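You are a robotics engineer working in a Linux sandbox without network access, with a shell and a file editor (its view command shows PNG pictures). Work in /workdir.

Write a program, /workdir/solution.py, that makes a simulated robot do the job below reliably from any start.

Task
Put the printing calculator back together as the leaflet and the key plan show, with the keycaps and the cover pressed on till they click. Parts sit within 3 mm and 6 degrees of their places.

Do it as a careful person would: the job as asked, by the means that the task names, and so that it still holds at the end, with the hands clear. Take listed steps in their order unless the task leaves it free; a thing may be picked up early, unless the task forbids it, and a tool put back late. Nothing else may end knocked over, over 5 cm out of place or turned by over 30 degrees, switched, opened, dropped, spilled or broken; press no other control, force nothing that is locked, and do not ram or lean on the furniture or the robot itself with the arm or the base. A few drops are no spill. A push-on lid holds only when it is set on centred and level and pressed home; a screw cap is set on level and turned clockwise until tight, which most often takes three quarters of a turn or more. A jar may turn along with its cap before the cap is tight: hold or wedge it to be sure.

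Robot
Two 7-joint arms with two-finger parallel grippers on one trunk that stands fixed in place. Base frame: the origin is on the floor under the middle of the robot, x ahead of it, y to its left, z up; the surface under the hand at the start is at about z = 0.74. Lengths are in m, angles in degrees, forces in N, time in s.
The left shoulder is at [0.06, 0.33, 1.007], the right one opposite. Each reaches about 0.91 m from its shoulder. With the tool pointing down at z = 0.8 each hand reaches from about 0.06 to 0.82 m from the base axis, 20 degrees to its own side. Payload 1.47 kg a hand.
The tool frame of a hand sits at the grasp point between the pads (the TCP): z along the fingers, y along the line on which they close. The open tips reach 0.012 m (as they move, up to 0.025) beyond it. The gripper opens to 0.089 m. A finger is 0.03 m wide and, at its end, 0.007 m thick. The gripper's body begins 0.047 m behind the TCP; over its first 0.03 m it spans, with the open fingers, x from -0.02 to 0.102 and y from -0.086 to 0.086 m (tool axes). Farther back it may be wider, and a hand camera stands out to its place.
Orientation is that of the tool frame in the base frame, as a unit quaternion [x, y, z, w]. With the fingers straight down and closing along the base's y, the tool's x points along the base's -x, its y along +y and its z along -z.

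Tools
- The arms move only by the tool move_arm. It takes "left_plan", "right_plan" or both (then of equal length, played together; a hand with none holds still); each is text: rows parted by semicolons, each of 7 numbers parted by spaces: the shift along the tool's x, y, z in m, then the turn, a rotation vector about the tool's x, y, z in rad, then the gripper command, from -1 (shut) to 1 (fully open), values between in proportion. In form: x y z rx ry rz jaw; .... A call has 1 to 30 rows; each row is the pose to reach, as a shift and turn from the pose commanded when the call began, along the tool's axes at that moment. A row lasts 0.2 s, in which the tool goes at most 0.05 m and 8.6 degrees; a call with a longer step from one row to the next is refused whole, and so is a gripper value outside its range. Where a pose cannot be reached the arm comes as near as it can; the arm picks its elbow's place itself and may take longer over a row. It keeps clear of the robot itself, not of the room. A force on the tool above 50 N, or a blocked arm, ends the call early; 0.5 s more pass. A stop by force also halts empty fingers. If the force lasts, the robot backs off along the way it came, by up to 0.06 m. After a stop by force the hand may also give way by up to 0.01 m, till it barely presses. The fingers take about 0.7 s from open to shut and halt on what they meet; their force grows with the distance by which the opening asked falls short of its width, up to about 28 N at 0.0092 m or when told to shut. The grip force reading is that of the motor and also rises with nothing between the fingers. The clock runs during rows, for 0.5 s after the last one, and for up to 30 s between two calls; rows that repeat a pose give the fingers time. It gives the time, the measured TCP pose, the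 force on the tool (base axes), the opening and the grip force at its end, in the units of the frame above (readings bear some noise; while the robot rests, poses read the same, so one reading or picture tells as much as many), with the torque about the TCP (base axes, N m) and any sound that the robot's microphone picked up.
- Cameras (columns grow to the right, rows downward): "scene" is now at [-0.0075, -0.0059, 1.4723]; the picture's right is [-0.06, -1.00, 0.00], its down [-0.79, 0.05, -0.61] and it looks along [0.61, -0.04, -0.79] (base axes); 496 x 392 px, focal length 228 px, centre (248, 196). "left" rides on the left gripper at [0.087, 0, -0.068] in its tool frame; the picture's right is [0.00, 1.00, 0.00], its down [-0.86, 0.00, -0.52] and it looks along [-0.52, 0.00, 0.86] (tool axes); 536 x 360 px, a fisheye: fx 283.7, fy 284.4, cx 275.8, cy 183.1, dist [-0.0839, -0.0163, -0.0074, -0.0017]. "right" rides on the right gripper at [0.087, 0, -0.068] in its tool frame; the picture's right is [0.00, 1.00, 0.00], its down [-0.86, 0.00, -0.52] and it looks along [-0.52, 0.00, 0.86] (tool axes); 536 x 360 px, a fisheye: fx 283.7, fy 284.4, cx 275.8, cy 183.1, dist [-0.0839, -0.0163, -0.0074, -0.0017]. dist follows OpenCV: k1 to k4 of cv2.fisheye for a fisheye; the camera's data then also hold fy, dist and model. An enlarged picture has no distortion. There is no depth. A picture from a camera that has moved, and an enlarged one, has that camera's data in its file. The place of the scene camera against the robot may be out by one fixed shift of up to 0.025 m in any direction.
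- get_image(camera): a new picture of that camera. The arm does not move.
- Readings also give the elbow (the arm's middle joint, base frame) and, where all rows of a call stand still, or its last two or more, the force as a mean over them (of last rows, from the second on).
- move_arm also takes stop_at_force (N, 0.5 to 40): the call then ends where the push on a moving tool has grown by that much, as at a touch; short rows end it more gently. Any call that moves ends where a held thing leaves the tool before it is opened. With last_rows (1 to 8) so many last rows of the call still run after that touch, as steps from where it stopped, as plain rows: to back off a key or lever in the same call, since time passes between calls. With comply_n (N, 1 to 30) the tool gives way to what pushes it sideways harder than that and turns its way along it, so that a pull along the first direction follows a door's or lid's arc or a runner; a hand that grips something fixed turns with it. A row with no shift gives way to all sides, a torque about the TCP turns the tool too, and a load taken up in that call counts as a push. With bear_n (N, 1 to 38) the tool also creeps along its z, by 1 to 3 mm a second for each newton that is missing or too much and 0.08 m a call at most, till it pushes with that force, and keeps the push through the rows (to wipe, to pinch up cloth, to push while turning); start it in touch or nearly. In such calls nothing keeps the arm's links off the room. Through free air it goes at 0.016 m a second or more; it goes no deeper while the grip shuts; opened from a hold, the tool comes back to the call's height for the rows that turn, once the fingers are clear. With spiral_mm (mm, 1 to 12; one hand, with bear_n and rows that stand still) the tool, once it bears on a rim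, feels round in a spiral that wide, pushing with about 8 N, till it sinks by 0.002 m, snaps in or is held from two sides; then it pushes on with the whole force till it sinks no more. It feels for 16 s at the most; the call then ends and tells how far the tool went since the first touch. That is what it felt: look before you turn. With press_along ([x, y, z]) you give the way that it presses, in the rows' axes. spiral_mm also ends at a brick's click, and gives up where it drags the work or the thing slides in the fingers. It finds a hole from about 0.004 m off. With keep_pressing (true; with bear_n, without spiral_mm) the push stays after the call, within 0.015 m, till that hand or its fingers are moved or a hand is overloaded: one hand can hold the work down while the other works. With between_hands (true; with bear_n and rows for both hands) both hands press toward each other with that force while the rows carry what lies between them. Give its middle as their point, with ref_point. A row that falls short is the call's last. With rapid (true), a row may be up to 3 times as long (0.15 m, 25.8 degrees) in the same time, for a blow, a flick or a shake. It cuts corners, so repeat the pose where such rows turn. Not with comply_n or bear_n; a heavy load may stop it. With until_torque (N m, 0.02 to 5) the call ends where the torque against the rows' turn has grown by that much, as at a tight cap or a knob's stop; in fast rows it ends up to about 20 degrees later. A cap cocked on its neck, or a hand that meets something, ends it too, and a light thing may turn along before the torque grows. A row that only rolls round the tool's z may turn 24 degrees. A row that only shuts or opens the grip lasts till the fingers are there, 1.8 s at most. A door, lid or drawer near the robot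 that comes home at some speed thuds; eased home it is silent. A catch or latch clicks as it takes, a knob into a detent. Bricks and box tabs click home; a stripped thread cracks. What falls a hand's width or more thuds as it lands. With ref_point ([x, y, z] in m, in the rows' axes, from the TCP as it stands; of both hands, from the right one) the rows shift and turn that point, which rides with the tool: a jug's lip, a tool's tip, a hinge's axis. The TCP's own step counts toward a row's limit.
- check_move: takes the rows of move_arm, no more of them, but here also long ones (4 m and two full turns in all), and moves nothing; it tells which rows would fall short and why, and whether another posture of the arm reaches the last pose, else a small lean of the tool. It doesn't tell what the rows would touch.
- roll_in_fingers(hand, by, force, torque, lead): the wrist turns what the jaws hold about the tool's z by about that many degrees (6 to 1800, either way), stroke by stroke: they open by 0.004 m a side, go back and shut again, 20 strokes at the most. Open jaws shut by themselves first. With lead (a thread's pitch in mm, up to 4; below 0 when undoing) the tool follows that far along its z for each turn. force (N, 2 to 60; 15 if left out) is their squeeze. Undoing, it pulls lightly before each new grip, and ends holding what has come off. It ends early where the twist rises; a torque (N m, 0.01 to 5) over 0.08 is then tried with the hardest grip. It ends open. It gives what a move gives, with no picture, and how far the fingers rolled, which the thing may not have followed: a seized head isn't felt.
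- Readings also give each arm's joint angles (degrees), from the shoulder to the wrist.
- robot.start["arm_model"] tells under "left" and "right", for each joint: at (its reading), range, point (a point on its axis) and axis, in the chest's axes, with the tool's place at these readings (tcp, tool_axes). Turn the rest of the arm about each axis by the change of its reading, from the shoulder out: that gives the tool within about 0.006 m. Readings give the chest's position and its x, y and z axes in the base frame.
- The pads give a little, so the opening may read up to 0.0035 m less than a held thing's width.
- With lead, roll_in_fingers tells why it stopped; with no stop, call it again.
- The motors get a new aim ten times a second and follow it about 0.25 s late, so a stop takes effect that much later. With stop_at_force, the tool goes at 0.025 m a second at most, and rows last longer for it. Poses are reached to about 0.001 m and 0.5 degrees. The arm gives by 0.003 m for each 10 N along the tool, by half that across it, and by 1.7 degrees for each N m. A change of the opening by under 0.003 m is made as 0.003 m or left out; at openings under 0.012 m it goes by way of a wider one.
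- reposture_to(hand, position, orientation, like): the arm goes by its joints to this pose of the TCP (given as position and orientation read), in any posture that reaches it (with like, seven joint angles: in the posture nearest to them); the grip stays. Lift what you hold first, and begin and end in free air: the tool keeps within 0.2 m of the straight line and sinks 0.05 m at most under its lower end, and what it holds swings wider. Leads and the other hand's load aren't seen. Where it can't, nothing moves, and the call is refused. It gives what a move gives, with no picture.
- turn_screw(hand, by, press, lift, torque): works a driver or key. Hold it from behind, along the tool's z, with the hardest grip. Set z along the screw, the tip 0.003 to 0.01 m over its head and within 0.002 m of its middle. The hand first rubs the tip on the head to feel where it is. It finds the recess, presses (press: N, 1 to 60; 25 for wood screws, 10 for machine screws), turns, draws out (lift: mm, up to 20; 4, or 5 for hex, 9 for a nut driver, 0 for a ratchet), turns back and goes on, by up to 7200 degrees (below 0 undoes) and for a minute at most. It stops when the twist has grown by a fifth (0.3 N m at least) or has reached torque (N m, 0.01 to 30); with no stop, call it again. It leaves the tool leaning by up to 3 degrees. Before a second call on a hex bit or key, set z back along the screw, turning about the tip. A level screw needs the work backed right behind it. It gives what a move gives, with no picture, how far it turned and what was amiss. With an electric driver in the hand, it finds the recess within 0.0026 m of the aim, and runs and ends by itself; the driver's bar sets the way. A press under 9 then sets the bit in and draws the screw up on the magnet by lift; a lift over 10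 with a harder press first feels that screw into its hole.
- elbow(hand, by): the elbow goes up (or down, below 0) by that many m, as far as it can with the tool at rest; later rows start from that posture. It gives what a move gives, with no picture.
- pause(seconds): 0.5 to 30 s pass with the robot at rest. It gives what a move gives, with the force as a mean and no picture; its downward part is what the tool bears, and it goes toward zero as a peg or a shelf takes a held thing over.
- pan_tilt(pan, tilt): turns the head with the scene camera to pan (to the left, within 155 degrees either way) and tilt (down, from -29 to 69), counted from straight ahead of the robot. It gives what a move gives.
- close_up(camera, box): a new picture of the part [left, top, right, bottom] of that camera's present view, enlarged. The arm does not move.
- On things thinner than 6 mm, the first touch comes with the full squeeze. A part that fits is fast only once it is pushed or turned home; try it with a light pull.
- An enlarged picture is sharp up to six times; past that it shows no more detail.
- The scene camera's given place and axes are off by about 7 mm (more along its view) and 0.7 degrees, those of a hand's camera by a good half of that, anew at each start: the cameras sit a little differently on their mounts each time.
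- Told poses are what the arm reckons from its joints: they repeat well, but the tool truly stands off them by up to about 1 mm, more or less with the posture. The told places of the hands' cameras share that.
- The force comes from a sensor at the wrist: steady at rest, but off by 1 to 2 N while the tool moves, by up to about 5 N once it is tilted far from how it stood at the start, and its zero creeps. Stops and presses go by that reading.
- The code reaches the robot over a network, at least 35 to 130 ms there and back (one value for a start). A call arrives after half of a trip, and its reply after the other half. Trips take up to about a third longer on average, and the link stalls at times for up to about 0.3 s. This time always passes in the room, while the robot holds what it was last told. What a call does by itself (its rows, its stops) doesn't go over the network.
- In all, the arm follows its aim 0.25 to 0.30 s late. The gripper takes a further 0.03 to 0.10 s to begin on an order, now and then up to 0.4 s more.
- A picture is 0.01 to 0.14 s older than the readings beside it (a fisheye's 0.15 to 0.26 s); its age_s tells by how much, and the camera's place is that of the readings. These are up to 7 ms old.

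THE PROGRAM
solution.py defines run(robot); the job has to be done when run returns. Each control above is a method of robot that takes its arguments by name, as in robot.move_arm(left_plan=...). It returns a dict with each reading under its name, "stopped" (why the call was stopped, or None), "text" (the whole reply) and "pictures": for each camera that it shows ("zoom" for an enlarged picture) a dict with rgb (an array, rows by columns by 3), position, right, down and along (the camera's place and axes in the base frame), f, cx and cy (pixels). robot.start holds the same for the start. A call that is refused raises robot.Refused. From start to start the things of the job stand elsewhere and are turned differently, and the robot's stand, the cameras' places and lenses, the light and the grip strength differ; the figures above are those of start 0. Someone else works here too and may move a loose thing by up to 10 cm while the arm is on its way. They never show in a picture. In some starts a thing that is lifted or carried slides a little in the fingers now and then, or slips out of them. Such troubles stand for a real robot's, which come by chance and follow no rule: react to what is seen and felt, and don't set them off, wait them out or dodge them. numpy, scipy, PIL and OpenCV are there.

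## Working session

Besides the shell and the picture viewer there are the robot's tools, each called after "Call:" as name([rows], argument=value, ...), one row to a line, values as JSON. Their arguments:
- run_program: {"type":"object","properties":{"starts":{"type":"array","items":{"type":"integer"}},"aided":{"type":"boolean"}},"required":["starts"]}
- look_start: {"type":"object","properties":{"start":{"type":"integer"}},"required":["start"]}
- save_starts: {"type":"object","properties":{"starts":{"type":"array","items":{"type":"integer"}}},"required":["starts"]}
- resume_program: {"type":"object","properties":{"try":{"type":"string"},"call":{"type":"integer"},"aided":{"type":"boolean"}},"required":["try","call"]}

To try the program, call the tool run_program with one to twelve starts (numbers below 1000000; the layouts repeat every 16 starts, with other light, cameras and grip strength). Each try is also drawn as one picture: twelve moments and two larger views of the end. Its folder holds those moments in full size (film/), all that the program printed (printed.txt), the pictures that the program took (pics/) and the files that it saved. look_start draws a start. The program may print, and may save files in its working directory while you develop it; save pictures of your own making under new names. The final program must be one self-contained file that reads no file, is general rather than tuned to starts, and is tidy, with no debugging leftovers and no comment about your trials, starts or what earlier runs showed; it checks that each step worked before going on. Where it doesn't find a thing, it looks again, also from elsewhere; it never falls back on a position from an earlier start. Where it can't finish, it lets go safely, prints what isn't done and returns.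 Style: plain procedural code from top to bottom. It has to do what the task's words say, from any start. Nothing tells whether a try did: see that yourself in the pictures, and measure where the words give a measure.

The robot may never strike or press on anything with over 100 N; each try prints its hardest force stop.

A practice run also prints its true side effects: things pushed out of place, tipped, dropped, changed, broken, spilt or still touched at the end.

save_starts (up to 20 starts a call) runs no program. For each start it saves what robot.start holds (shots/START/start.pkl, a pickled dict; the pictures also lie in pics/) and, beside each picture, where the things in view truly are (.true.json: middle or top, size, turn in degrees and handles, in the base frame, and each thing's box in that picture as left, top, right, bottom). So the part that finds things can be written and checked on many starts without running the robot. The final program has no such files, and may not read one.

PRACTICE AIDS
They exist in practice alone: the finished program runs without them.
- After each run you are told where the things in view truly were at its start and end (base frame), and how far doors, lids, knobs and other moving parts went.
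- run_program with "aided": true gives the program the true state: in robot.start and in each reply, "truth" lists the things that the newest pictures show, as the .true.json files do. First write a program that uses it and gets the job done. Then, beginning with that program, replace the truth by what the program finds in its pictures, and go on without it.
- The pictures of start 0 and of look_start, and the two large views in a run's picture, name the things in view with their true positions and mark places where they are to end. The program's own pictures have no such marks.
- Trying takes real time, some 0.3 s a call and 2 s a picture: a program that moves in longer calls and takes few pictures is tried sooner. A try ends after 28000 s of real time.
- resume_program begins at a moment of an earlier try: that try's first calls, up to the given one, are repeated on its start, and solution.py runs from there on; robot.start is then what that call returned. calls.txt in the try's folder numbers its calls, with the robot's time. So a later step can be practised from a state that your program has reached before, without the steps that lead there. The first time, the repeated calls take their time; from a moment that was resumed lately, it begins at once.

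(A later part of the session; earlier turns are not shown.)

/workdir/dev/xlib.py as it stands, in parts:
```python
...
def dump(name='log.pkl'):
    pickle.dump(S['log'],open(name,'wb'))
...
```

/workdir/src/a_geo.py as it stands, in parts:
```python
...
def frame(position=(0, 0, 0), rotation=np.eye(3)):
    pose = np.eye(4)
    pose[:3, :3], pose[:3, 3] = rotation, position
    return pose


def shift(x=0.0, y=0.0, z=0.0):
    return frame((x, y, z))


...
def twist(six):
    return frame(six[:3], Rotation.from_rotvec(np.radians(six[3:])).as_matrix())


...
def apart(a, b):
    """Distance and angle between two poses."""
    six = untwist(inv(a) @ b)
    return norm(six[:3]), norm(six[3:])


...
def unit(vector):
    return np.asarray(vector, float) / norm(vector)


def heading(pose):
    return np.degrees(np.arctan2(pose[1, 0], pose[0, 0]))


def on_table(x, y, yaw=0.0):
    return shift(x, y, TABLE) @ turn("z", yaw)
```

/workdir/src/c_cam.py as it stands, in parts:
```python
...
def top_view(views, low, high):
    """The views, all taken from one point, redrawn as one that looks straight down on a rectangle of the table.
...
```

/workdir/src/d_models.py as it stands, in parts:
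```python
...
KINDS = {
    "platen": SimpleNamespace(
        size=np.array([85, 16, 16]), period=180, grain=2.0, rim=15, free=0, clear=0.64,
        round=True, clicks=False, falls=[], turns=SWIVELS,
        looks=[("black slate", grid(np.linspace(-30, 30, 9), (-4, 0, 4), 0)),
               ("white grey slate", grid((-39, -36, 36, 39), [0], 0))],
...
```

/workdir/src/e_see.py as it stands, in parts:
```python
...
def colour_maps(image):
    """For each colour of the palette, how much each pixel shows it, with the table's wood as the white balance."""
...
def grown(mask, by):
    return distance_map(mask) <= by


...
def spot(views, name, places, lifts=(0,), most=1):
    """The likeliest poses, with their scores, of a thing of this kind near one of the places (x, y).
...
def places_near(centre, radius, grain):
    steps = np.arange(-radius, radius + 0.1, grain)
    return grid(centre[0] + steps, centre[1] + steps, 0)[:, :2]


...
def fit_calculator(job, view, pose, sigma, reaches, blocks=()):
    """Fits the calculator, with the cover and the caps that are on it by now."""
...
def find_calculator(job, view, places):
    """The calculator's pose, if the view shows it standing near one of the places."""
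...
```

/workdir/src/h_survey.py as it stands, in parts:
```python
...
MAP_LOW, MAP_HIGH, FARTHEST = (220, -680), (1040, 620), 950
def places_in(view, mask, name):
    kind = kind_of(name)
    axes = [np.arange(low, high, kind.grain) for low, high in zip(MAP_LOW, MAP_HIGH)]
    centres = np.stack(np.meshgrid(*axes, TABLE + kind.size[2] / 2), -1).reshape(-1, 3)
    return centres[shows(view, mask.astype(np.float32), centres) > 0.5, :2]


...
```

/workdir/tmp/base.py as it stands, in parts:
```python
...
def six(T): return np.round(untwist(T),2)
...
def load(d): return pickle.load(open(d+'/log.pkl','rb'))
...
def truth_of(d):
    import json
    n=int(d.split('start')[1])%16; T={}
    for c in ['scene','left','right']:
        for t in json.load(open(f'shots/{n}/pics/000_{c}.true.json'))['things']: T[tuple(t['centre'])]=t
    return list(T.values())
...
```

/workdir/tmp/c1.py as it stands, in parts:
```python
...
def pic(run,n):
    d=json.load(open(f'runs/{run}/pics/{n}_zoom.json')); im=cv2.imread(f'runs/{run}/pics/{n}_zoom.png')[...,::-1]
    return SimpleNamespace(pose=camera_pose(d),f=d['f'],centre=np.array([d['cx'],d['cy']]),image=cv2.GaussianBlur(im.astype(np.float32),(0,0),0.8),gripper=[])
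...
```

View /workdir/tmp/a.png

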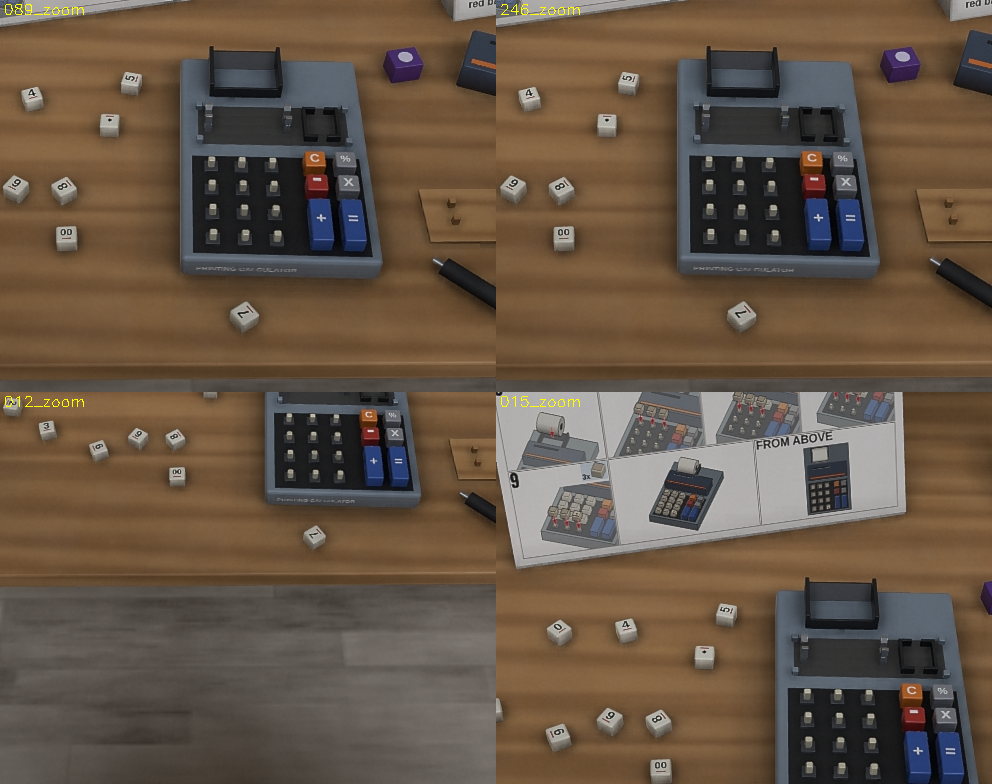

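```bash
cd /workdir; cat > tmp/c3.py <<'E'
exec(open('/workdir/tmp/c1.py').read().split("if __name__")[0])
run='036_start145'
job=SimpleNamespace(fitted=[],calculator=on_table(594,-117,-90),loose={},map=None,rest=None)
v=pic(run,'089'); v.colours=colour_maps(v.image)
f=spot([v],'calculator',places_near((594,-117),60,5)); print([(s,six(p)) for s,p in f])
g=f[0][1]
for start in sorted(places_near((0, 0), 20, 10), key=norm):
    pose, share = fit_calculator(job, v, g @ shift(*start), (10, 10, 10, 0.7, 0.7, 3), (7, 4, 2, 1, 0.6))
    print(start,share,six(pose))
p=frame(np.array([617.55,-144.83,765.2]),Rotation.from_euler('z',-92.1,degrees=True).as_matrix())
pose, share = fit_calculator(job, v, p, (10, 10, 10, 0.7, 0.7, 3), (7, 4, 2, 1, 0.6)); print(share,six(pose))
print(KINDS['calculator'].grain,KINDS['calculator'].size,KINDS['calculator'].period, v.pose)
E
timeout 500 python tmp/c3.py; sed -n 1,227p src/d_models.py
```

```text
[(np.float64(0.5231738090515137), array([ 629.  , -152.  ,  740.  ,   -0.  ,   -0.  ,  -90.99]))]
[0. 0.] 0.4079822616407982 [ 630.93 -151.24  743.34   -0.35   -0.21  -92.17]
[-10.   0.] 0.3552941176470588 [ 632.6  -146.35  741.28   -0.12    0.05  -91.88]
[  0. -10.] 0.2975609756097561 [ 618.62 -151.85  739.91   -0.02    0.04  -92.28]
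[ 0. 10.] 0.45990566037735847 [ 636.08 -151.22  744.55   -0.06   -0.44  -92.19]
[10.  0.] 0.210989010989011 [ 631.48 -161.36  741.96   -0.07    0.19  -91.54]
[-10. -10.] 0.2620192307692308 [ 618.84 -146.03  739.68   -0.02    0.08  -92.05]
[-10.  10.] 0.35391923990498814 [ 638.66 -146.51  741.82    0.07   -0.24  -91.56]
[ 10. -10.] 0.2158273381294964 [ 618.34 -162.82  739.8     0.02    0.06  -92.31]
[10. 10.] 0.22458628841607564 [ 638.45 -161.49  741.85    0.08   -0.01  -91.32]
[-20.   0.] 0.2009132420091324 [ 633.04 -129.87  741.33   -0.08    0.09  -91.72]
[  0. -20.] 0.3036144578313253 [ 608.03 -149.76  740.53    0.05   -0.03  -91.55]
[ 0. 20.] 0.2807017543859649 [ 644.79 -152.44  738.34   -0.03   -0.09  -91.54]
[20.  0.] 0.308411214953271 [ 630.76 -174.5   742.47   -0.1     0.14  -91.67]
[-20. -10.] 0.22760290556900725 [ 618.73 -129.64  741.27    0.07   -0.02  -92.03]
[-20.  10.] 0.2078239608801956 [ 639.51 -129.59  741.49    0.02   -0.1   -91.4 ]
[-10. -20.] 0.2764976958525346 [ 603.79 -145.43  741.6     0.1    -0.05  -92.05]
[-10.  20.] 0.23772609819121446 [ 646.1  -147.38  736.9     0.     -0.05  -92.12]
[ 10. -20.] 0.1882640586797066 [ 606.59 -161.82  737.24   -0.04    0.02  -91.46]
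[10. 20.] 0.1984732824427481 [ 644.5  -163.69  737.82    0.06   -0.13  -89.38]
[ 20. -10.] 0.25245098039215685 [ 619.   -175.51  738.16   -0.05    0.19  -91.67]
[20. 10.] 0.3069544364508393 [ 638.46 -174.88  741.4     0.08   -0.02  -91.04]
[-20. -20.] 0.15217391304347827 [ 608.6  -129.36  739.68    0.      0.    -91.83]
[-20.  20.] 0.11855670103092783 [ 645.86 -129.94  737.83   -0.     -0.05  -91.31]
[ 20. -20.] 0.2400932400932401 [ 606.77 -173.99  741.01    0.05   -0.03  -91.32]
[20. 20.] 0.2958904109589041 [ 642.87 -175.82  736.78    0.04   -0.05  -91.18]
0.9681093394077449 [ 615.72 -144.22  766.9     0.47   -1.    -92.08]
5.0 [170 244   0] 360 [[   0.     -0.79    0.62   -6.5 ]
 [  -1.     -0.      0.      0.1 ]
 [   0.     -0.62   -0.79 1473.3 ]
 [   0.      0.      0.      1.  ]]
# ---------------------------------------------------------------- what the things look like

LIGHTER, DARKER, PURPLER = (1, 1, 1), (-1, -1, -1), (1, -2, 1)
STEMS = {key: (x, y) for row, y in zip(("7 8 9", "4 5 6", "1 2 3", "0 00 ."), (-22.4, -49.4, -76.4, -103.4))
         for key, x in zip(row.split(), (-58, -31, -4))}

# Outlines of the legends as x,y in steps of 0.0504 mm, the ink on the left; a slash parts two outlines.
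LEGENDS = {
    "0": "-5,92 11,90 21,77 26,42 23,-10 14,-30 -1,-35 -14,-31 -24,-17 -28,17 -26,68 -17,87 / -8,119 -34,112 -51,91 "
         "-60,56 -61,10 -54,-23 -41,-47 -20,-60 8,-62 32,-53 49,-30 58,3 59,47 53,81 40,104 20,117",
    "00": "54,78 68,72 74,45 72,-4 58,-19 39,-13 33,14 34,57 40,73 / -54,78 -41,72 -35,50 -36,4 -42,-13 -56,-18 "
          "-70,-11 -75,15 -74,58 -67,73 / 46,98 26,90 12,69 8,33 11,-2 21,-24 36,-35 56,-38 75,-33 89,-19 97,4 99,39 "
          "95,66 85,85 70,96 / -59,98 -78,93 -91,79 -99,56 -100,22 -96,-4 -87,-24 -72,-35 -50,-38 -31,-31 -17,-15 "
          "-10,8 -9,43 -15,70 -25,87 -38,95",
    ".": "4,36 -22,28 -36,8 -37,-12 -27,-30 -9,-41 9,-41 29,-29 40,-4 29,23",
    "1": "22,119 -12,119 -56,89 -56,63 -17,87 -13,84 -13,-32 -16,-36 -57,-36 -57,-61 63,-61 63,-36 25,-36 22,-31",
    "2": "-39,111 -56,93 -63,70 -30,67 -18,89 2,93 19,85 22,64 13,47 -44,-5 -63,-33 -63,-59 59,-59 59,-33 -20,-32 "
         "-21,-23 45,34 57,63 53,92 38,110 13,119 -16,119",
    "3": "-18,118 -42,109 -57,92 -62,73 -30,71 -20,88 -2,93 15,88 22,75 20,57 8,46 -20,43 -20,19 12,15 25,2 25,-17 "
         "17,-30 0,-34 -20,-30 -33,-9 -63,-12 -64,-18 -55,-39 -35,-55 -9,-61 23,-59 48,-46 61,-19 56,13 26,32 51,50 "
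         "57,77 50,98 34,112 12,119",
    "4": "13,86 12,1 -37,1 -40,6 / 6,119 -69,2 -70,-20 -68,-24 12,-24 13,-60 41,-61 45,-58 45,-25 69,-23 69,0 45,2 "
         "45,119",
    "5": "-52,119 -54,116 -60,21 -28,20 -11,32 8,32 23,19 28,-3 21,-24 5,-34 -19,-32 -33,-13 -65,-16 -61,-31 -48,-48 "
         "-26,-59 6,-61 30,-55 48,-42 59,-24 62,0 59,24 47,45 27,57 1,60 -26,50 -23,90 -19,94 51,94 51,119",
    "6": "-6,28 18,24 27,2 23,-24 6,-36 -15,-31 -27,-8 -24,16 / -3,120 -29,112 -49,91 -60,60 -62,15 -57,-18 -43,-43 "
         "-23,-57 2,-61 28,-57 48,-43 58,-21 60,7 52,32 32,50 1,54 -29,38 -25,70 -11,90 10,93 26,76 55,80 46,102 "
         "28,116",
    "7": "59,119 -62,119 -62,91 21,91 24,87 -16,22 -33,-24 -37,-60 -3,-61 11,8 59,93",
    "8": "-14,22 11,22 26,8 26,-21 14,-36 -10,-37 -27,-25 -28,5 / -13,95 7,96 20,86 23,63 14,48 -9,46 -23,57 -24,82 / "
         "-21,118 -47,106 -60,83 -56,55 -33,34 -57,17 -64,-9 -58,-36 -40,-53 -14,-61 16,-60 42,-51 58,-31 62,-4 54,19 "
         "31,35 51,51 58,74 52,98 36,112 13,119",
    "9": "-5,94 16,86 25,59 18,37 -2,28 -21,35 -30,57 -25,83 / -9,120 -34,114 -51,101 -61,81 -63,51 -53,23 -32,6 -3,4 "
         "27,20 21,-15 7,-32 -15,-34 -30,-16 -60,-20 -50,-43 -32,-57 -2,-62 27,-54 46,-33 57,-1 59,45 53,80 40,104 "
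         "19,117",
}


def block(x0, x1, y0, y1, z0, z1):
    return np.array([[x, y, z] for x in (x0, x1) for y in (y0, y1) for z in (z0, z1)], float)


def box(size, centre=(0, 0, 0)):
    return block(-1, 1, -1, 1, -1, 1) * size / 2 + centre


def grid(xs, ys, z):
    return np.array([[x, y, z] for x in xs for y in ys], float)


def lattice(corners, step):
    sides = [np.linspace(low, high, int((high - low) / step) + 2) for low, high in zip(corners.min(0), corners.max(0))]
    return np.array(list(product(*sides)))


def rounded(size, radius, centre=(0, 0, 0)):
    a, b = np.meshgrid(*[np.linspace(0, np.pi / 2, 5)] * 2)
    corner = np.stack([np.cos(a) * np.cos(b), np.sin(a) * np.cos(b), np.sin(b)], -1).reshape(-1, 3) * radius
    return np.vstack([(corner + np.array(size) / 2 - radius) * sign for sign in box(2)]) + centre


def disc(radius, z=0.0, count=48):
    angle = np.linspace(0, 2 * np.pi, count, endpoint=False)
    return np.c_[radius * np.cos(angle), radius * np.sin(angle), np.full(count, z)]


def cylinder(x0, x1, radius):
    return np.vstack([disc(radius, x0), disc(radius, x1)])[:, ::-1]


def rim(x, y, z):
    """Points along the four sides of a rectangle."""
    along = np.linspace(-0.8, 0.8, 5)
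    return np.vstack([grid(along * x, (-y, y), z), grid((-x, x), along * y, z)])


def edge(points, step=None, weight=1.0, flat=False, behind=()):
    """An outline to be matched: that of the points' hull, or the flat polygon itself.

    step is its change of colour, and behind lists the blocks of the same thing that may hide it.
    """
    return SimpleNamespace(points=np.asarray(points, float), step=step, weight=weight, flat=flat, behind=behind)


def legend_outlines(key):
    outlines = [np.array([point.split(",") for point in text.split()], float) for text in LEGENDS[key].split("/")]
    return [np.c_[points[::-1] * 0.0504, np.full(len(points), 7.7)] for points in outlines]


RED_BAR = edge(block(-4.06, 4.06, -5.83, -4.62, 7.7, 7.7), (0, -1, -1))
CAP_BODY = np.vstack([rounded((18, 18, 15), 2.1), block(-7.2, 7.2, -7.2, 7.2, 7.7, 7.7)])
COVER_BODY = np.vstack([rounded((150, 56, 28.6), 2.6), block(-75, 75, -28, 28, -14.3, -14.3)])
COVER_CORE, COVER_WALL, STRIPE = [box((147, 53, 27))], 3, grid(range(-60, 61, 10), [-19], 14.4)

FALLS = [turn("x", 180), turn("x", 90), turn("x", -90), turn("y", 90), turn("y", -90)]
FACES_UP = [np.eye(4)] + FALLS
FLIPS = [np.eye(4)] + [turn(axis, 180) for axis in "xyz"]
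ANY_TURNS = [frame(rotation=axes) for axes in Rotation.random(100, 1).as_matrix()]
SWIVELS = [turn("z", yaw) for yaw in range(0, 180, 30)]
LEANS = [shift(z=abs(slope)) @ turn("ZYX", (yaw, slope, roll))
         for yaw, slope, roll in product((0, 180), (0, -14, 14), range(0, 360, 30))]

# A part has its origin in its middle, the calculator and the wooden rest have it on the table.
# looks: points on the thing, with the colours that they show.
# holds: for each way to grip it, the heading of the pads, its width between them, their depth and their shift.
# rim, free: how far above its seat it first meets the calculator, and where it may be let go.
# clear: the share of its outlines that shows when it is between the fingers.
# falls: the ways in which it may have turned over when it has been dropped.
# turns: those from which to start fitting it when it may lie at any tilt.
KINDS = {
    "platen": SimpleNamespace(
        size=np.array([85, 16, 16]), period=180, grain=2.0, rim=15, free=0, clear=0.64,
        round=True, clicks=False, falls=[], turns=SWIVELS,
        looks=[("black slate", grid(np.linspace(-30, 30, 9), (-4, 0, 4), 0)),
               ("white grey slate", grid((-39, -36, 36, 39), [0], 0))],
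        edges=[edge(cylinder(-32.2, 32.2, 7.88), DARKER), edge(cylinder(32.2, 42.5, 3), behind=[box((63, 14, 14))]),
               edge(cylinder(-42.5, -32.2, 3), behind=[box((63, 14, 14))])],
        holds=[(0, 16, depth, along) for depth in (13, 10.5) for along in (0, -12, 12)]),
    "cartridge": SimpleNamespace(
        size=np.array([26, 30, 22]), period=180, grain=1.5, rim=8, free=0, clear=0.8,
        round=False, clicks=False, falls=FALLS, turns=ANY_TURNS,
        looks=[("purple", rim(10.5, 12.5, 11))],
        edges=[edge(rounded((26, 29.8, 22), 1.4)), edge(disc(7, 11.3), LIGHTER, behind=[box((24, 28, 20.4))])],
        holds=[(yaw, width, 11, along) for along in (0, -8, 8) for yaw, width in ((0, 30), (90, 26))]),
    "cover": SimpleNamespace(
        size=np.array([150, 56, 28.6]), period=360, grain=3.0, rim=5.5, free=1.5, clear=0.75,
        round=False, clicks=True, falls=FALLS[:3], turns=LEANS,
        looks=[("slate black", grid(np.linspace(-70, 70, 7), (-12, 0, 12), 14))],
        edges=[edge(COVER_BODY), edge(block(-68, 68, -22, -16, 14.4, 14.4), (1, 0.2, -0.3), behind=COVER_CORE),
               edge(block(-56, 8, 12, 17, 14.4, 14.4), DARKER, behind=COVER_CORE)],
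        holds=[(0, 56, depth, along) for depth in (11, 7) for along in (0, -20, 20)]),
    "roll": SimpleNamespace(
        size=np.array([57, 48, 48]), period=180, grain=2.5, rim=18, free=0, clear=0.72,
        round=True, clicks=False, falls=FALLS[4:], turns=SWIVELS + FALLS[4:],
        looks=[("white grey", np.vstack([rim(25, 20, 0), grid((-25, 0, 25), [0], 21), grid((-25, 25), [0], -15)]))],
        edges=[edge(cylinder(-28.5, 28.5, 24), (-0.3, 0.2, 1))],
        holds=[(90, 57, 27, 0), (0, 48, 30, 0)]),
    "cap": SimpleNamespace(
        size=np.array([18, 18, 15]), period=90, grain=1.5, rim=10.5, free=7.2, clear=0.88,
        round=False, clicks=True, falls=FALLS, turns=ANY_TURNS,
        looks=[("white grey", rim(7, 7, 7))],
        edges=[edge(CAP_BODY, (0.2, 0.5, 1))],
        holds=[(yaw, 18, depth, along) for depth in (10, 6.5) for along in (0, -8, 8) for yaw in (0, 90)]),
    "holder": SimpleNamespace(
        size=np.array([33.2, 37.2, 8]), period=360, round=False, holds=[(0, 37.2, 6.5, 0), (90, 33.2, 6.5, 0)]),
    "fork": SimpleNamespace(
        size=np.array([6, 18, 20.6]), period=360, round=False, holds=[(90, 6, 10, 0)]),
    "calculator": SimpleNamespace(
        size=np.array([170, 244, 0]), period=360, grain=5.0,
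        looks=[("black slate", grid((-72, -44, -17, 15), (-36, -63, -90), 36)),
               ("grey", grid((25, 50, 75), (70, 90, 110), 30)), ("blue", grid((33, 60), (-72, -90, -108), 39)),
               ("red", grid([33], (-22, -49), 39)), ("wood", rim(97, 133, 15))]),
    "rest": SimpleNamespace(
        size=np.array([200, 60, 0]), period=360, grain=2.5,
        looks=[("shade", grid((-75, -25), (-10, 10), 5)), ("shade", grid((32, 50, 68), (-21.5, 21.5), 4)),
               ("wood", rim(92, 24, 4))]),
}

# Where each part belongs on the calculator, in the order of the leaflet.
SEATS = {"platen": shift(-24, 30, 43.6), "cartridge": shift(44.1, 30, 41), "cover": shift(0, 30, 45),
         "roll": shift(-24, 92, 54), **{key: shift(x, y, 40) for key, (x, y) in STEMS.items()}}

FUNCTION_KEYS = [((33, -22.4), 18, (1, 0.4, 0)), ((60, -22.4), 18, LIGHTER), ((33, -49.4), 18, (1, 0, 0)),
                 ((60, -49.4), 18, LIGHTER), ((33, -89.9), 45, (0, 0.4, 1)), ((60, -89.9), 45, (0, 0.4, 1))]
CALCULATOR_EDGES = [edge(block(-75.05, 76.08, -117.3, -8.16, 30.2, 30.2), DARKER),
                    edge(block(29.3, 36.1, -48, -44.8, 46.1, 46.1), LIGHTER)]
CALCULATOR_EDGES += [edge(rounded((18, length, 15), 2.1, (*at, 38.5)), step, 0.4) for at, length, step in FUNCTION_KEYS]
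BAY = edge(block(-69.1, 69.1, 6.07, 53.92, 30.3, 30.3), DARKER)
STEM = np.vstack([grid((-a, a), (-b, b), z) for a, b, z in
                  ((2, 2, 43), (3, 2, 42), (2, 3, 42), (3, 2, 34), (2, 3, 34), (2, 2, 33))])
DECK = 30
CASE = block(-85, 85, -122, 120, 0, DECK)
HANDLES = {"holder": shift(44.1, 30, 34), "fork": shift(12, 30, 40.3)}
KEY_BLOCKS = [box((18, length, 16), (*at, 38)) for at, length, _ in FUNCTION_KEYS]
CRADLE = [block(-58, 10, 66, 118, 30, 42), block(-58, -54, 66, 118, 30, 48), block(6, 10, 66, 118, 30, 48)]
CALCULATOR_BLOCKS = [CASE, block(-63, -57, 21, 39, 30, 50.6)] + CRADLE + KEY_BLOCKS
CALCULATOR_BLOCKS += [apply(pose, box(KINDS[name].size)) for name, pose in HANDLES.items()]
CALCULATOR_BLOCKS += [box((6, 6, 13), (*at, 36.5)) for at in STEMS.values()]
REST_BLOCKS = [block(-100, 100, -30, 30, 0, 4)] + [box((5, 5, 10), at) for at in grid((-75, -25), (-10, 10), 5)]
REST_BLOCKS += [box((50, 5, 10), at) for at in grid([50], (-21.5, 21.5), 5)]


def kind_of(name):
    return KINDS["cap" if name in STEMS else name]


def edges_of(name):
    """The outlines by which a part that is known by name is measured."""
    if name in STEMS:
        return [RED_BAR] + [edge(points, DARKER, flat=True) for points in legend_outlines(name)]
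    return [edge(KINDS[name].edges[0].points)] if name == "roll" else KINDS[name].edges


def size_in(name, pose):
    """The part's extent along the axes in which its pose is given."""
    return abs(pose[:3, :3]) @ kind_of(name).size


def core_of(name):
    """Points that lie well inside the part."""
    kind = kind_of(name)
    return lattice(box(kind.size * (0.95, 0.3, 0.3) if kind.round else kind.size - 4), 4)


def tumbled(name, pose):
    return abs(pose[2, 0]) > 0.7 if kind_of(name).round else pose[2, 2] < 0.7


def face_up(pose):
    return np.argmax([fall[2, :3] @ pose[2, :3] for fall in FACES_UP])


def over_table(name, pose):
    """The height of the part's lowest point above the table."""
    return pose[2, 3] - size_in(name, pose)[2] / 2 - TABLE


def aloft(name, pose):
    """Whether the part lies on something higher than the wooden rest."""
    return over_table(name, pose) > 18


def lying(name, place, yaw, fall=np.eye(4)):
    """The pose of the part on the table at this place, after it has fallen over so."""
    return on_table(*place[:2], yaw) @ shift(z=size_in(name, fall)[2] / 2) @ fall
```

```bash
cd /workdir; cat src/f_room.py src/a_geo.py; ls -d runs/03[0-6]_* runs/029_* | wc -l; for r in runs/030_start92 runs/034_start121 runs/035_start130 runs/031_start112; do ls $r/pics | grep png | head -40 | tr '\n' ' '; echo; done
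```

```text
# ---------------------------------------------------------------- room for the gripper

BOARD_HEIGHT, BOARD_SLOPE = 280.0, 0.6
GRIPPER_BODY = [block(-26, 26, -54, 54, -85, -47), block(26, 106, -17, 17, -100, -58),
                block(-58, 50, -54, 54, -250, -85)]


def finger_blocks(gap):
    tip, face = tip_length(gap), gap / 2
    finger = [block(-13, 13, face, face + 8, tip - 3, tip), block(-16, 16, face, face + 8, tip - 42, tip - 3),
              block(-8.5, 8.5, face + 8, face + 15, tip - 42, tip - 8),
              block(-10, 10, face, face + 35, tip - 62, tip - 46), block(-10, 10, face, face + 53, tip - 80, tip - 62)]
    return finger + [corners * (1, -1, 1) for corners in finger]


@cache
def gripper_points(gap):
    return np.vstack([lattice(corners, 5 if corners[:, 2].max() > 0 else 12) for corners in finger_blocks(gap)]
                     + [lattice(corners, 30) for corners in GRIPPER_BODY])


def own_gripper(job, hand):
    return [(tool_pose(job, hand), corners) for corners in finger_blocks(finger_gap(job, hand)) + GRIPPER_BODY[:1]]


def calculator_blocks(job):
    return ([(job.calculator, corners) for corners in CALCULATOR_BLOCKS]
            + [(job.calculator @ SEATS[name], box(kind_of(name).size)) for name in job.fitted])


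def rest_blocks(job):
    return [] if job.rest is None else [(job.rest, corners) for corners in REST_BLOCKS]


def loose_blocks(job, but=None):
    return [(pose, box(kind_of(name).size)) for name, pose in job.loose.items() if name != but]


def obstacles(job, but=None):
    return calculator_blocks(job) + rest_blocks(job) + loose_blocks(job, but)


def distances(points, blocks):
    """How far each point is from the nearest of the blocks, each given as its pose and its corners."""
    least = np.full(len(points), np.inf)
    for pose, corners in blocks:
        local = (points - pose[:3, 3]) @ pose[:3, :3]
        outside = np.maximum(np.maximum(corners.min(0) - local, local - corners.max(0)), 0)
        least = np.minimum(least, (outside ** 2).sum(1))
    return np.sqrt(least)


def board_distances(job, points):
    """How far each point is from the leaflet and the key plan, which lean back."""
    height = points[:, 2] - TABLE
    feet = points - np.outer(height, (BOARD_SLOPE, 0, 1))
    return np.where(height < BOARD_HEIGHT, sample(job.map.to_boards, pixels(job.map, feet)), np.inf)


def room(job, tool, gap, blocks):
    """The gripper's least distance from the table, the boards and the blocks."""
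    points = apply(tool, gripper_points(gap))
    low = points[points[:, 2] < TABLE + 90]
    return min(points[:, 2].min() - TABLE, board_distances(job, points).min() - 5,
               distances(low, blocks).min(initial=99))


# ---------------------------------------------------------------- going from place to place

def drawn_in(job, hand, pose):
    """The pose, drawn toward the shoulder as far as the arm's reach and the boards demand."""
    step = shift(*unit((job.shoulder[hand] - pose[:3, 3])[:2]) * 4)
    for _ in range(40):
        clear = job.map is None or board_distances(job, apply(pose, gripper_points(FULL_GAP))).min() > 15
        if clear and wrist(job, hand, pose)[0] < MOST_STRETCH:
            break
        pose = step @ pose
    return pose


def way_up(job, hand, pose):
    poses, level = [pose], TABLE + max(TRAVEL_HEIGHT, job.tallest + 110)
    while poses[-1][2, 3] < level - 1:
        poses.append(drawn_in(job, hand, shift(z=min(30, level - poses[-1][2, 3])) @ poses[-1]))
    return poses


def travel(job, hand, goal, gap=None):
    """Takes the tool over everything on the table to the goal, turning the way its last joint allows."""
    up, down = way_up(job, hand, job.aim[hand]), way_up(job, hand, goal)[::-1]
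    a, b = up[-1], down[0]
    joint = job.reading[hand + "_joint angles"][6] * SIDE[hand]
    spin_a = joint + (wrist(job, hand, a)[1] - joint + 180) % 360 - 180
    spin_b = wrist(job, hand, b)[1]
    count = int(max(apart(a, b)[0] / 38, (abs(spin_b - spin_a) + apart(a, b)[0] / 8) / 7)) + 1
    across = [tool_at(job, hand, (a + t * (b - a))[:3, 3], (a + t * (b - a))[:3, 2], spin_a + t * (spin_b - spin_a))
              for t in np.arange(1, count) / count]
    across = [drawn_in(job, hand, pose) for pose in across] + [b]
    legs = np.array_split(np.array(across), min(int(apart(a, b)[0] / 320) + 1, len(across)))
    return ((len(up) == 1 or follow(job, hand, up[1:])) and all(swing(job, hand, leg) for leg in legs)
            and follow(job, hand, down, gap, pace=30))


def park(job, hand):
    """Takes the hand out of the way of the other one and of the scene camera."""
    place = np.array([230, 580 * SIDE[hand], TABLE + 270])
    if norm(job.aim[hand][:3, 3] - place) > 10:
        spin = np.clip(job.reading[hand + "_joint angles"][6] * SIDE[hand], -90, 90)
        travel(job, hand, tool_at(job, hand, place, DOWN, spin))


def go(job, hand, goal, gap=None):
    park(job, OTHER[hand])
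    return travel(job, hand, goal, gap)


"""Reassembles the printing calculator: platen, cartridge, cover, roll, then the keycaps row by row.

Lengths are in millimetres and angles in degrees; poses are 4 x 4 matrices in the base frame.
"""
from functools import cache
from itertools import product
from types import SimpleNamespace

import cv2
import numpy as np
from numpy.linalg import inv, norm
from scipy.optimize import least_squares
from scipy.spatial.transform import Rotation

TABLE = 740.0
HANDS = ("left", "right")
SIDE = {"left": 1, "right": -1}
OTHER = {"left": "right", "right": "left"}


# ---------------------------------------------------------------- poses

def frame(position=(0, 0, 0), rotation=np.eye(3)):
    pose = np.eye(4)
    pose[:3, :3], pose[:3, 3] = rotation, position
    return pose


def shift(x=0.0, y=0.0, z=0.0):
    return frame((x, y, z))


def turn(axis, angle):
    return frame(rotation=Rotation.from_euler(axis, angle, degrees=True).as_matrix())


def twist(six):
    return frame(six[:3], Rotation.from_rotvec(np.radians(six[3:])).as_matrix())


def untwist(pose):
    return np.r_[pose[:3, 3], np.degrees(Rotation.from_matrix(pose[:3, :3]).as_rotvec())]


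def apply(pose, points):
    return np.asarray(points, float) @ pose[:3, :3].T + pose[:3, 3]


def blend(a, b, part):
    return a @ twist(untwist(inv(a) @ b) * part)


def apart(a, b):
    """Distance and angle between two poses."""
    six = untwist(inv(a) @ b)
    return norm(six[:3]), norm(six[3:])


def nearest(poses, to):
    """The one of the poses that is turned least against the given one."""
    return min(poses, key=lambda pose: apart(pose, to)[1])


def unit(vector):
    return np.asarray(vector, float) / norm(vector)


def heading(pose):
    return np.degrees(np.arctan2(pose[1, 0], pose[0, 0]))


def on_table(x, y, yaw=0.0):
    return shift(x, y, TABLE) @ turn("z", yaw)


67
000_left.png 000_right.png 000_scene.png 009_scene.png 010_zoom.png 011_zoom.png 012_zoom.png 013_zoom.png 014_zoom.png 015_zoom.png 022_zoom.png 027_zoom.png 030_zoom.png 034_zoom.png 039_zoom.png 043_zoom.png 053_zoom.png 058_zoom.png 062_zoom.png 066_zoom.png 071_zoom.png 075_zoom.png 082_scene.png 083_zoom.png 084_zoom.png 085_zoom.png 086_zoom.png 087_zoom.png 088_zoom.png 089_zoom.png 091_scene.png 092_zoom.png 093_zoom.png 094_zoom.png 095_zoom.png 096_zoom.png 097_zoom.png 102_zoom.png 107_zoom.png 108_zoom.png 
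000_left.png 000_right.png 000_scene.png 010_scene.png 011_zoom.png 012_zoom.png 013_zoom.png 014_zoom.png 015_zoom.png 016_zoom.png 021_zoom.png 026_zoom.png 030_zoom.png 035_zoom.png 039_zoom.png 044_zoom.png 053_zoom.png 058_zoom.png 062_zoom.png 065_zoom.png 070_zoom.png 074_zoom.png 080_scene.png 081_zoom.png 082_zoom.png 083_zoom.png 084_zoom.png 085_zoom.png 086_zoom.png 087_zoom.png 089_scene.png 090_zoom.png 091_zoom.png 092_zoom.png 093_zoom.png 094_zoom.png 095_zoom.png 100_zoom.png 105_zoom.png 110_zoom.png 
000_left.png 000_right.png 000_scene.png 010_scene.png 011_zoom.png 012_zoom.png 013_zoom.png 014_zoom.png 015_zoom.png 016_zoom.png 022_zoom.png 026_zoom.png 030_zoom.png 033_zoom.png 038_zoom.png 042_zoom.png 054_zoom.png 059_zoom.png 062_zoom.png 066_zoom.png 071_zoom.png 075_zoom.png 081_scene.png 082_zoom.png 083_zoom.png 084_zoom.png 085_zoom.png 086_zoom.png 087_zoom.png 088_zoom.png 090_scene.png 091_zoom.png 092_zoom.png 093_zoom.png 094_zoom.png 095_zoom.png 096_zoom.png 101_zoom.png 106_zoom.png 111_zoom.png 
000_left.png 000_right.png 000_scene.png 009_scene.png 010_zoom.png 011_zoom.png 012_zoom.png 013_zoom.png 014_zoom.png 015_zoom.png 020_zoom.png 025_zoom.png 029_zoom.png 033_zoom.png 038_zoom.png 041_zoom.png 052_zoom.png 057_zoom.png 061_zoom.png 065_zoom.png 070_zoom.png 073_zoom.png 079_scene.png 080_zoom.png 081_zoom.png 082_zoom.png 083_zoom.png 084_zoom.png 085_zoom.png 086_zoom.png 088_scene.png 089_zoom.png 090_zoom.png 091_zoom.png 092_zoom.png 093_zoom.png 094_zoom.png 098_zoom.png 103_zoom.png 107_zoom.png 
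```

```bash
cd /workdir; cp -r src old/src13
cat > tmp/c4.py <<'E'
# actual scene errors per run
exec(open('/workdir/tmp/c1.py').read().split("if __name__")[0])
def P(*a): pass
def sets(run):
    names=sorted(f[:-4] for f in os.listdir(f'runs/{run}/pics') if f.endswith('.png'))
    sc=[i for i,n in enumerate(names) if n.endswith('scene') and not n.startswith('000')]
    return [n[:3] for n in names[sc[0]+1:sc[0]+7]], names[sc[1]+7][:3], [n[:3] for n in names[sc[0]+7:sc[1]]]
RUNS=[os.path.basename(r) for r in sorted(glob.glob('runs/029_*')+glob.glob('runs/03[01456]_*'))]
def truth_calc(run):
    t=[t for t in truth_of(run) if t['name']=='printing calculator'][0]; return t
if __name__=='__main__':
    out={}
    for run in RUNS:
        try: tiles,zoom,hands=sets(run)
        except Exception as e: print(run,e); continue
        job=SimpleNamespace(fitted=[],calculator=np.eye(4),loose={},map=None,rest=None)
        top=top_view([pic(run,n) for n in tiles],MAP_LOW,MAP_HIGH)
        blue_keys = cv2.blur(top.colours["blue"], (9, 9)) > 0.6
        t0=time.time()
        p=find_calculator(job,top,places_in(top,grown(blue_keys,120),"calculator"))
        t=truth_calc(run); c=np.array(t['centre'])*1000
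        if p is None: print(run,'none'); continue
        v=pic(run,zoom); q,s=fit_calculator(job,v,p,(10,10,10,.7,.7,3),(7,4,2,1,.6))
        print(run,(q[:3,3]-(c[0],c[1],740)).round(),'norm %.0f'%norm(q[:3,3]-(c[0],c[1],740)),six(q)[3:5],'share %.2f'%s,'%.1fs'%(time.time()-t0),flush=True)
        out[run]=(tiles,zoom,hands,q,c)
    pickle.dump(out,open('tmp/scene_sets.pkl','wb'))
E
timeout 560 python tmp/c4.py
```

```text
029_start82 [ -2. -20.  -2.] norm 20 [-0.88 -0.1 ] share 0.98 1.0s
029_start83 [ -2. -18.  18.] norm 25 [ 0.68 -0.13] share 0.98 1.4s
029_start84 [ 9.  7. 15.] norm 19 [0.44 0.64] share 0.98 1.0s
029_start85 [ 1. 17. -7.] norm 19 [-0.08  0.74] share 0.96 1.0s
029_start87 [  5. -19.   7.] norm 21 [-0.05 -0.27] share 0.97 1.0s
029_start88 [ 12.  15. -12.] norm 23 [-0.68  0.53] share 0.97 1.0s
029_start89 [ 3. -7. 12.] norm 15 [-0.06 -0.39] share 0.98 0.9s
029_start90 [  5. -31.  -4.] norm 31 [0.19 0.33] share 0.91 1.0s
029_start91 [ -2.  -9. -16.] norm 18 [-0.33  0.64] share 0.98 0.9s
030_start100 [-19.  -3.   3.] norm 19 [0.15 0.74] share 0.97 1.0s
030_start102 [17. -9.  6.] norm 20 [-0.05  0.14] share 0.98 1.0s
030_start111 [-9. -6. -1.] norm 11 [-0.19  0.47] share 0.98 1.0s
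030_start92 [ 7.  0. 10.] norm 12 [-0.31  0.57] share 0.98 0.9s
030_start93 [ -4. -12.  -2.] norm 13 [0.53 0.22] share 0.96 0.9s
030_start94 [ -9. -20.   5.] norm 22 [-0.37  0.34] share 0.98 0.9s
030_start96 [-6. -2.  7.] norm 10 [-0.83 -0.1 ] share 0.98 0.9s
030_start97 [ 3. 21.  9.] norm 23 [1.02 0.18] share 0.97 0.9s
030_start99 [-10.  -9.  13.] norm 18 [0.28 1.1 ] share 0.98 1.0s
031_start112 [12. 12. -0.] norm 17 [-0.05  0.16] share 0.97 1.0s
031_start113 [-19.  -1.   1.] norm 19 [-0.52  0.34] share 0.96 1.1s
031_start114 [ 12. -11.  -6.] norm 17 [0.23 0.76] share 0.97 1.0s
031_start115 [-3. 36. 12.] norm 38 [0.54 0.79] share 0.98 1.4s
031_start116 [-10.   6.  -8.] norm 14 [-0.58  0.13] share 0.97 0.9s
031_start117 [ 23.  -9. -12.] norm 27 [-0.4   0.01] share 0.95 1.0s
031_start118 [-2. -7. -9.] norm 11 [-0.04 -0.23] share 0.98 1.0s
031_start119 [-7. 14.  7.] norm 17 [-0.48  0.31] share 0.98 1.1s
031_start120 [25. -4.  4.] norm 26 [ 0.4  -0.14] share 0.98 1.1s
034_start121 [-22.  -3.   1.] norm 22 [-0.21  0.41] share 0.96 0.9s
034_start122 [-16. -14.  14.] norm 25 [-0.83  0.8 ] share 0.93 1.0s
034_start123 [-15.  20.  -7.] norm 26 [-0.03  0.79] share 0.98 1.0s
034_start124 [ 7. 12.  6.] norm 15 [ 0.76 -0.17] share 0.95 1.3s
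034_start125 [  8. -22.   1.] norm 23 [ 0.12 -0.21] share 0.97 0.9s
034_start126 [  3.   6. -17.] norm 18 [-0.26  0.53] share 0.97 0.9s
034_start127 [ -3. -12.  -4.] norm 13 [-0.42  0.12] share 0.98 1.0s
034_start128 [-23.   2.   6.] norm 23 [-0.37  0.28] share 0.98 1.1s
034_start129 [21. -3. -1.] norm 22 [-0.14  0.27] share 0.31 1.0s
035_start130 [-20.   4.  19.] norm 28 [0.3  0.13] share 0.97 1.0s
035_start131 [11. 17. 14.] norm 25 [-0.18  0.17] share 0.97 0.9s
035_start132 [ 5. 32. -2.] norm 33 [0.77 0.33] share 0.98 1.0s
035_start133 [12. -1.  4.] norm 13 [ 0.02 -0.02] share 0.10 0.9s
035_start134 [ -9. -12.  -2.] norm 15 [-0.07 -0.06] share 0.98 0.8s
035_start135 [-16. -26.   0.] norm 31 [-0.8   0.29] share 0.95 0.9s
035_start136 [-28.   8.   9.] norm 30 [0.15 0.54] share 0.97 1.0s
035_start137 [-12.   1.  10.] norm 16 [0.47 0.5 ] share 0.97 0.9s
035_start138 [-17.   1.   8.] norm 19 [0.07 0.09] share 0.95 0.9s
035_start139 [  9. -17.   8.] norm 21 [ 0.26 -0.51] share 0.98 0.9s
036_start140 [ 37.  -2. -12.] norm 39 [-0.14  0.01] share 0.96 0.8s
036_start141 [21. -2. -0.] norm 21 [-0.4   0.41] share 0.96 0.7s
036_start142 [-15. -18.   2.] norm 24 [-1.28  0.26] share 0.97 1.2s
036_start143 [ 6. 10. -1.] norm 12 [-0.07  0.25] share 0.97 0.8s
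036_start144 [-10.  12.   6.] norm 17 [0.3  0.28] share 0.98 0.8s
036_start145 [ 23. -28.  26.] norm 44 [ 0.49 -1.34] share 0.97 1.3s
036_start148 [-13. -18.  11.] norm 25 [-0.43  0.58] share 0.95 1.0s
```

```bash
cd /workdir; cat > tmp/c5.py <<'E'
exec(open('/workdir/tmp/c1.py').read().split("if __name__")[0])
def P(*a): pass
S=pickle.load(open('tmp/scene_sets.pkl','rb'))
old=find_calculator
def variant(sig,depths,w):
    def f(job, view, places):
        best, best_share = None, 0.6
        for _, guess in spot([view], "calculator", places):
            sight = unit(view.pose[:3, 3] - guess[:3, 3])
            for x, y, d in sorted(product(range(-20, 21, 10), range(-20, 21, 10), depths), key=lambda s: norm(np.multiply(s,(1,1,w)))):
                pose, share = fit_calculator(job, view, shift(*d * sight) @ guess @ shift(x, y), (sig, sig, sig, 0.7, 0.7, 3), (7, 4, 2, 1, 0.6))
                if share > best_share:
                    best, best_share = pose, share
                if share > 0.8:
                    break
        return best,best_share
    return f
V={'old':variant(10,(0,),1),'sig30':variant(30,(0,),1),'depth':variant(10,(0,25,-25),.3),'both':variant(25,(0,30,-30),.3)}
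rng=np.random.default_rng(int(sys.argv[1]))
res={k:[] for k in V}; t00=time.time()
runs=[r for r in S if r not in('034_start129','035_start133')]
while time.time()-t00<450:
    run=runs[rng.integers(len(runs))]; tiles,zoom,hands,q,c=S[run]
    err=unit(rng.normal(size=3))*rng.uniform(30,55)
    true=on_table(c[0],c[1],heading(q))
    want=shift(*err)@true@twist(np.r_[0,0,0,rng.normal(size=3)*.7])
    T=want@inv(q)
    def mv(n):
        v=pic(run,n); v.pose=T@v.pose; return v
    job=SimpleNamespace(fitted=[],calculator=np.eye(4),loose={},map=None,rest=None)
    top=top_view([mv(n) for n in tiles],MAP_LOW,MAP_HIGH); blue_keys = cv2.blur(top.colours["blue"], (9, 9)) > 0.6
    pl=places_in(top,grown(blue_keys,120),"calculator")
    v=mv(zoom); v.colours=colour_maps(v.image)
    line=''
    for k,f in V.items():
        t0=time.time(); p,s=f(job,top,pl); p2,s2=f(job,v,places_near(c[:2],60,5))
        ok=p is not None and apart(p,want)[0]<12; ok2=p2 is not None and apart(p2,want)[0]<6
        agree=p is not None and p2 is not None and norm((p-p2)[:2,3])<15
        res[k].append((ok,ok2,agree,time.time()-t0)); line+=' %s %d%d%d %.2f %.2f'%(k,ok,ok2,agree,s,s2)
    if not all(res[k][-1][0] and res[k][-1][1] for k in V): print(run,err.round(),line,flush=True)
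for k in V: print(k,len(res[k]),np.mean(res[k],0))
E
(OMP_NUM_THREADS=1 timeout 560 python tmp/c5.py 1 > tmp/o1.txt &  OMP_NUM_THREADS=1 timeout 560 python tmp/c5.py 2 > tmp/o2.txt; wait); cat tmp/o1.txt tmp/o2.txt
```

```text
031_start118 [ 20.   8. -31.]  old 000 0.60 0.60 sig30 111 0.98 0.98 depth 111 0.97 0.98 both 111 0.97 0.98
029_start89 [  2. -13. -34.]  old 000 0.60 0.65 sig30 111 0.91 0.97 depth 111 0.94 0.97 both 111 0.90 0.96
030_start94 [-25.  -8.  46.]  old 000 0.60 0.60 sig30 111 0.89 0.92 depth 111 0.88 0.92 both 111 0.89 0.92
029_start88 [  6.   4. -44.]  old 000 0.60 0.60 sig30 111 0.98 0.87 depth 111 0.94 0.94 both 111 0.93 0.95
034_start128 [  2. -31.  36.]  old 000 0.60 0.60 sig30 111 0.92 0.92 depth 111 0.93 0.93 both 111 0.92 0.92
031_start120 [-18.  31. -37.]  old 000 0.60 0.60 sig30 111 0.98 1.00 depth 111 0.95 0.97 both 111 0.99 1.00
029_start82 [-42.   6.  31.]  old 101 0.88 0.76 sig30 111 0.90 0.92 depth 111 0.88 0.94 both 111 0.90 0.92
035_start132 [ 28. -10. -28.]  old 000 0.60 0.60 sig30 111 0.92 0.95 depth 111 0.95 0.96 both 111 0.91 0.95
030_start100 [-46.  11. -21.]  old 101 0.90 0.85 sig30 111 0.92 0.95 depth 101 0.85 0.85 both 111 0.90 0.95
034_start124 [ -4.  38. -31.]  old 001 0.84 0.80 sig30 111 0.89 0.92 depth 011 0.84 0.93 both 111 0.89 0.92
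031_start118 [-16. -28. -24.]  old 000 0.60 0.60 sig30 111 0.95 0.98 depth 111 0.96 0.97 both 111 0.95 0.98
031_start117 [  3. -16.  49.]  old 000 0.60 0.60 sig30 111 0.88 0.91 depth 101 0.88 0.71 both 111 0.88 0.91
029_start85 [-34. -13. -30.]  old 000 0.60 0.60 sig30 111 0.92 0.97 depth 111 0.93 0.97 both 111 0.84 0.97
031_start120 [-36.   6. -31.]  old 000 0.60 0.64 sig30 111 0.90 0.98 depth 111 0.91 0.97 both 111 0.92 0.99
031_start116 [-38.  16. -35.]  old 001 0.66 0.62 sig30 111 0.90 0.97 depth 111 0.89 0.93 both 111 0.91 0.97
029_start83 [ -5.   6. -48.]  old 000 0.60 0.60 sig30 000 0.89 0.60 depth 000 0.69 0.60 both 111 0.96 0.95
030_start93 [-24.  22. -23.]  old 101 0.82 0.88 sig30 111 0.94 0.94 depth 101 0.82 0.88 both 111 0.95 0.94
031_start115 [-20.   1. -27.]  old 001 0.86 0.85 sig30 111 0.92 0.97 depth 001 0.86 0.85 both 111 0.92 0.97
036_start140 [  6. -20. -41.]  old 000 0.60 0.60 sig30 111 0.92 1.00 depth 101 0.91 0.90 both 111 0.91 0.92
035_start136 [ -7. -22. -32.]  old 000 0.60 0.60 sig30 111 1.00 0.99 depth 111 0.97 0.96 both 111 0.99 0.99
029_start90 [-17. -10. -46.]  old 000 0.60 0.60 sig30 100 0.74 0.83 depth 001 0.82 0.76 both 111 0.93 0.88
031_start112 [  0.  12. -32.]  old 011 0.81 0.98 sig30 111 0.99 1.00 depth 111 0.96 0.98 both 101 0.99 1.00
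029_start91 [11. 18. 50.]  old 000 0.60 0.60 sig30 111 0.87 0.93 depth 111 0.85 0.93 both 111 0.87 0.92
035_start137 [-21.  18. -33.]  old 000 0.60 0.68 sig30 111 0.97 0.97 depth 111 0.97 0.96 both 111 1.00 0.96
036_start145 [21.  9. 27.]  old 001 0.69 0.74 sig30 111 0.88 0.92 depth 111 0.89 0.92 both 111 0.89 0.92
old 56 [0.61 0.57 0.7  3.25]
sig30 56 [0.98 0.96 0.96 1.21]
depth 56 [0.93 0.88 0.98 1.92]
both 56 [1.   0.98 1.   1.11]
035_start138 [ -9.  -7. -43.]  old 000 0.60 0.60 sig30 001 0.93 0.74 depth 000 0.60 0.60 both 111 0.88 0.94
034_start126 [ -3.  18. -25.]  old 001 0.73 0.83 sig30 111 0.94 0.97 depth 111 0.93 0.98 both 111 0.94 0.97
036_start148 [-35. -32. -19.]  old 101 0.94 0.94 sig30 111 0.93 0.93 depth 111 0.90 0.93 both 111 0.93 0.92
029_start91 [30.  2. 38.]  old 000 0.60 0.61 sig30 111 0.87 0.92 depth 111 0.87 0.92 both 111 0.87 0.92
030_start92 [-27.   6. -33.]  old 000 0.60 0.68 sig30 111 0.88 1.00 depth 111 0.94 0.97 both 111 0.91 1.00
030_start97 [-13. -16. -31.]  old 001 0.80 0.82 sig30 111 0.93 0.95 depth 001 0.80 0.82 both 111 0.92 0.92
034_start128 [ 6. -8. 33.]  old 000 0.60 0.60 sig30 111 0.91 0.92 depth 111 0.91 0.92 both 111 0.91 0.93
029_start85 [ -3. -11.  49.]  old 000 0.60 0.60 sig30 111 0.86 0.91 depth 101 0.87 0.84 both 111 0.87 0.91
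031_start113 [ 18. -37. -20.]  old 101 0.91 0.90 sig30 111 0.93 0.95 depth 101 0.91 0.90 both 111 0.93 0.94
035_start130 [ 23.  -3. -49.]  old 000 0.60 0.60 sig30 000 0.60 0.61 depth 001 0.81 0.90 both 111 0.95 0.95
030_start100 [  4. -24.  31.]  old 010 0.60 0.91 sig30 111 0.89 0.90 depth 111 0.90 0.91 both 111 0.90 0.90
030_start100 [-38. -11. -30.]  old 000 0.60 0.60 sig30 111 0.96 0.92 depth 111 0.94 0.94 both 111 0.96 0.94
029_start82 [-7.  2. 35.]  old 000 0.60 0.60 sig30 111 0.89 0.92 depth 111 0.88 0.94 both 111 0.89 0.92
029_start84 [ 34.  13. -31.]  old 001 0.70 0.69 sig30 101 0.94 0.80 depth 101 0.85 0.78 both 101 0.95 0.86
036_start148 [-29. -16. -14.]  old 101 0.84 0.81 sig30 111 0.91 0.87 depth 101 0.84 0.81 both 111 0.91 0.87
034_start124 [ 22.  18. -30.]  old 001 0.75 0.85 sig30 111 0.82 0.97 depth 111 0.91 0.96 both 111 0.81 0.98
030_start99 [-33.   7. -37.]  old 000 0.60 0.60 sig30 111 0.98 0.95 depth 111 0.95 0.95 both 111 0.98 0.95
034_start124 [21. 10. 34.]  old 000 0.60 0.60 sig30 111 0.88 0.91 depth 111 0.88 0.91 both 111 0.88 0.90
035_start137 [-40.   6. -34.]  old 000 0.60 0.83 sig30 111 0.97 0.93 depth 101 0.97 0.83 both 111 0.97 0.92
030_start97 [ 32.  20. -31.]  old 001 0.86 0.85 sig30 111 0.90 0.97 depth 001 0.86 0.85 both 111 0.91 0.96
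036_start145 [ 11. -42. -26.]  old 000 0.60 0.89 sig30 111 0.92 0.94 depth 111 0.94 0.95 both 111 0.92 0.94
031_start120 [ 24.  -7. -18.]  old 101 0.92 0.94 sig30 111 0.92 0.95 depth 101 0.92 0.94 both 111 0.92 0.96
030_start100 [-24.  32. -16.]  old 101 0.93 0.87 sig30 111 0.93 0.94 depth 101 0.93 0.87 both 111 0.93 0.94
old 64 [0.72 0.66 0.8  2.43]
sig30 64 [0.97 0.95 0.98 1.25]
depth 64 [0.94 0.83 0.98 1.68]
both 64 [1.   0.98 1.   1.15]
```

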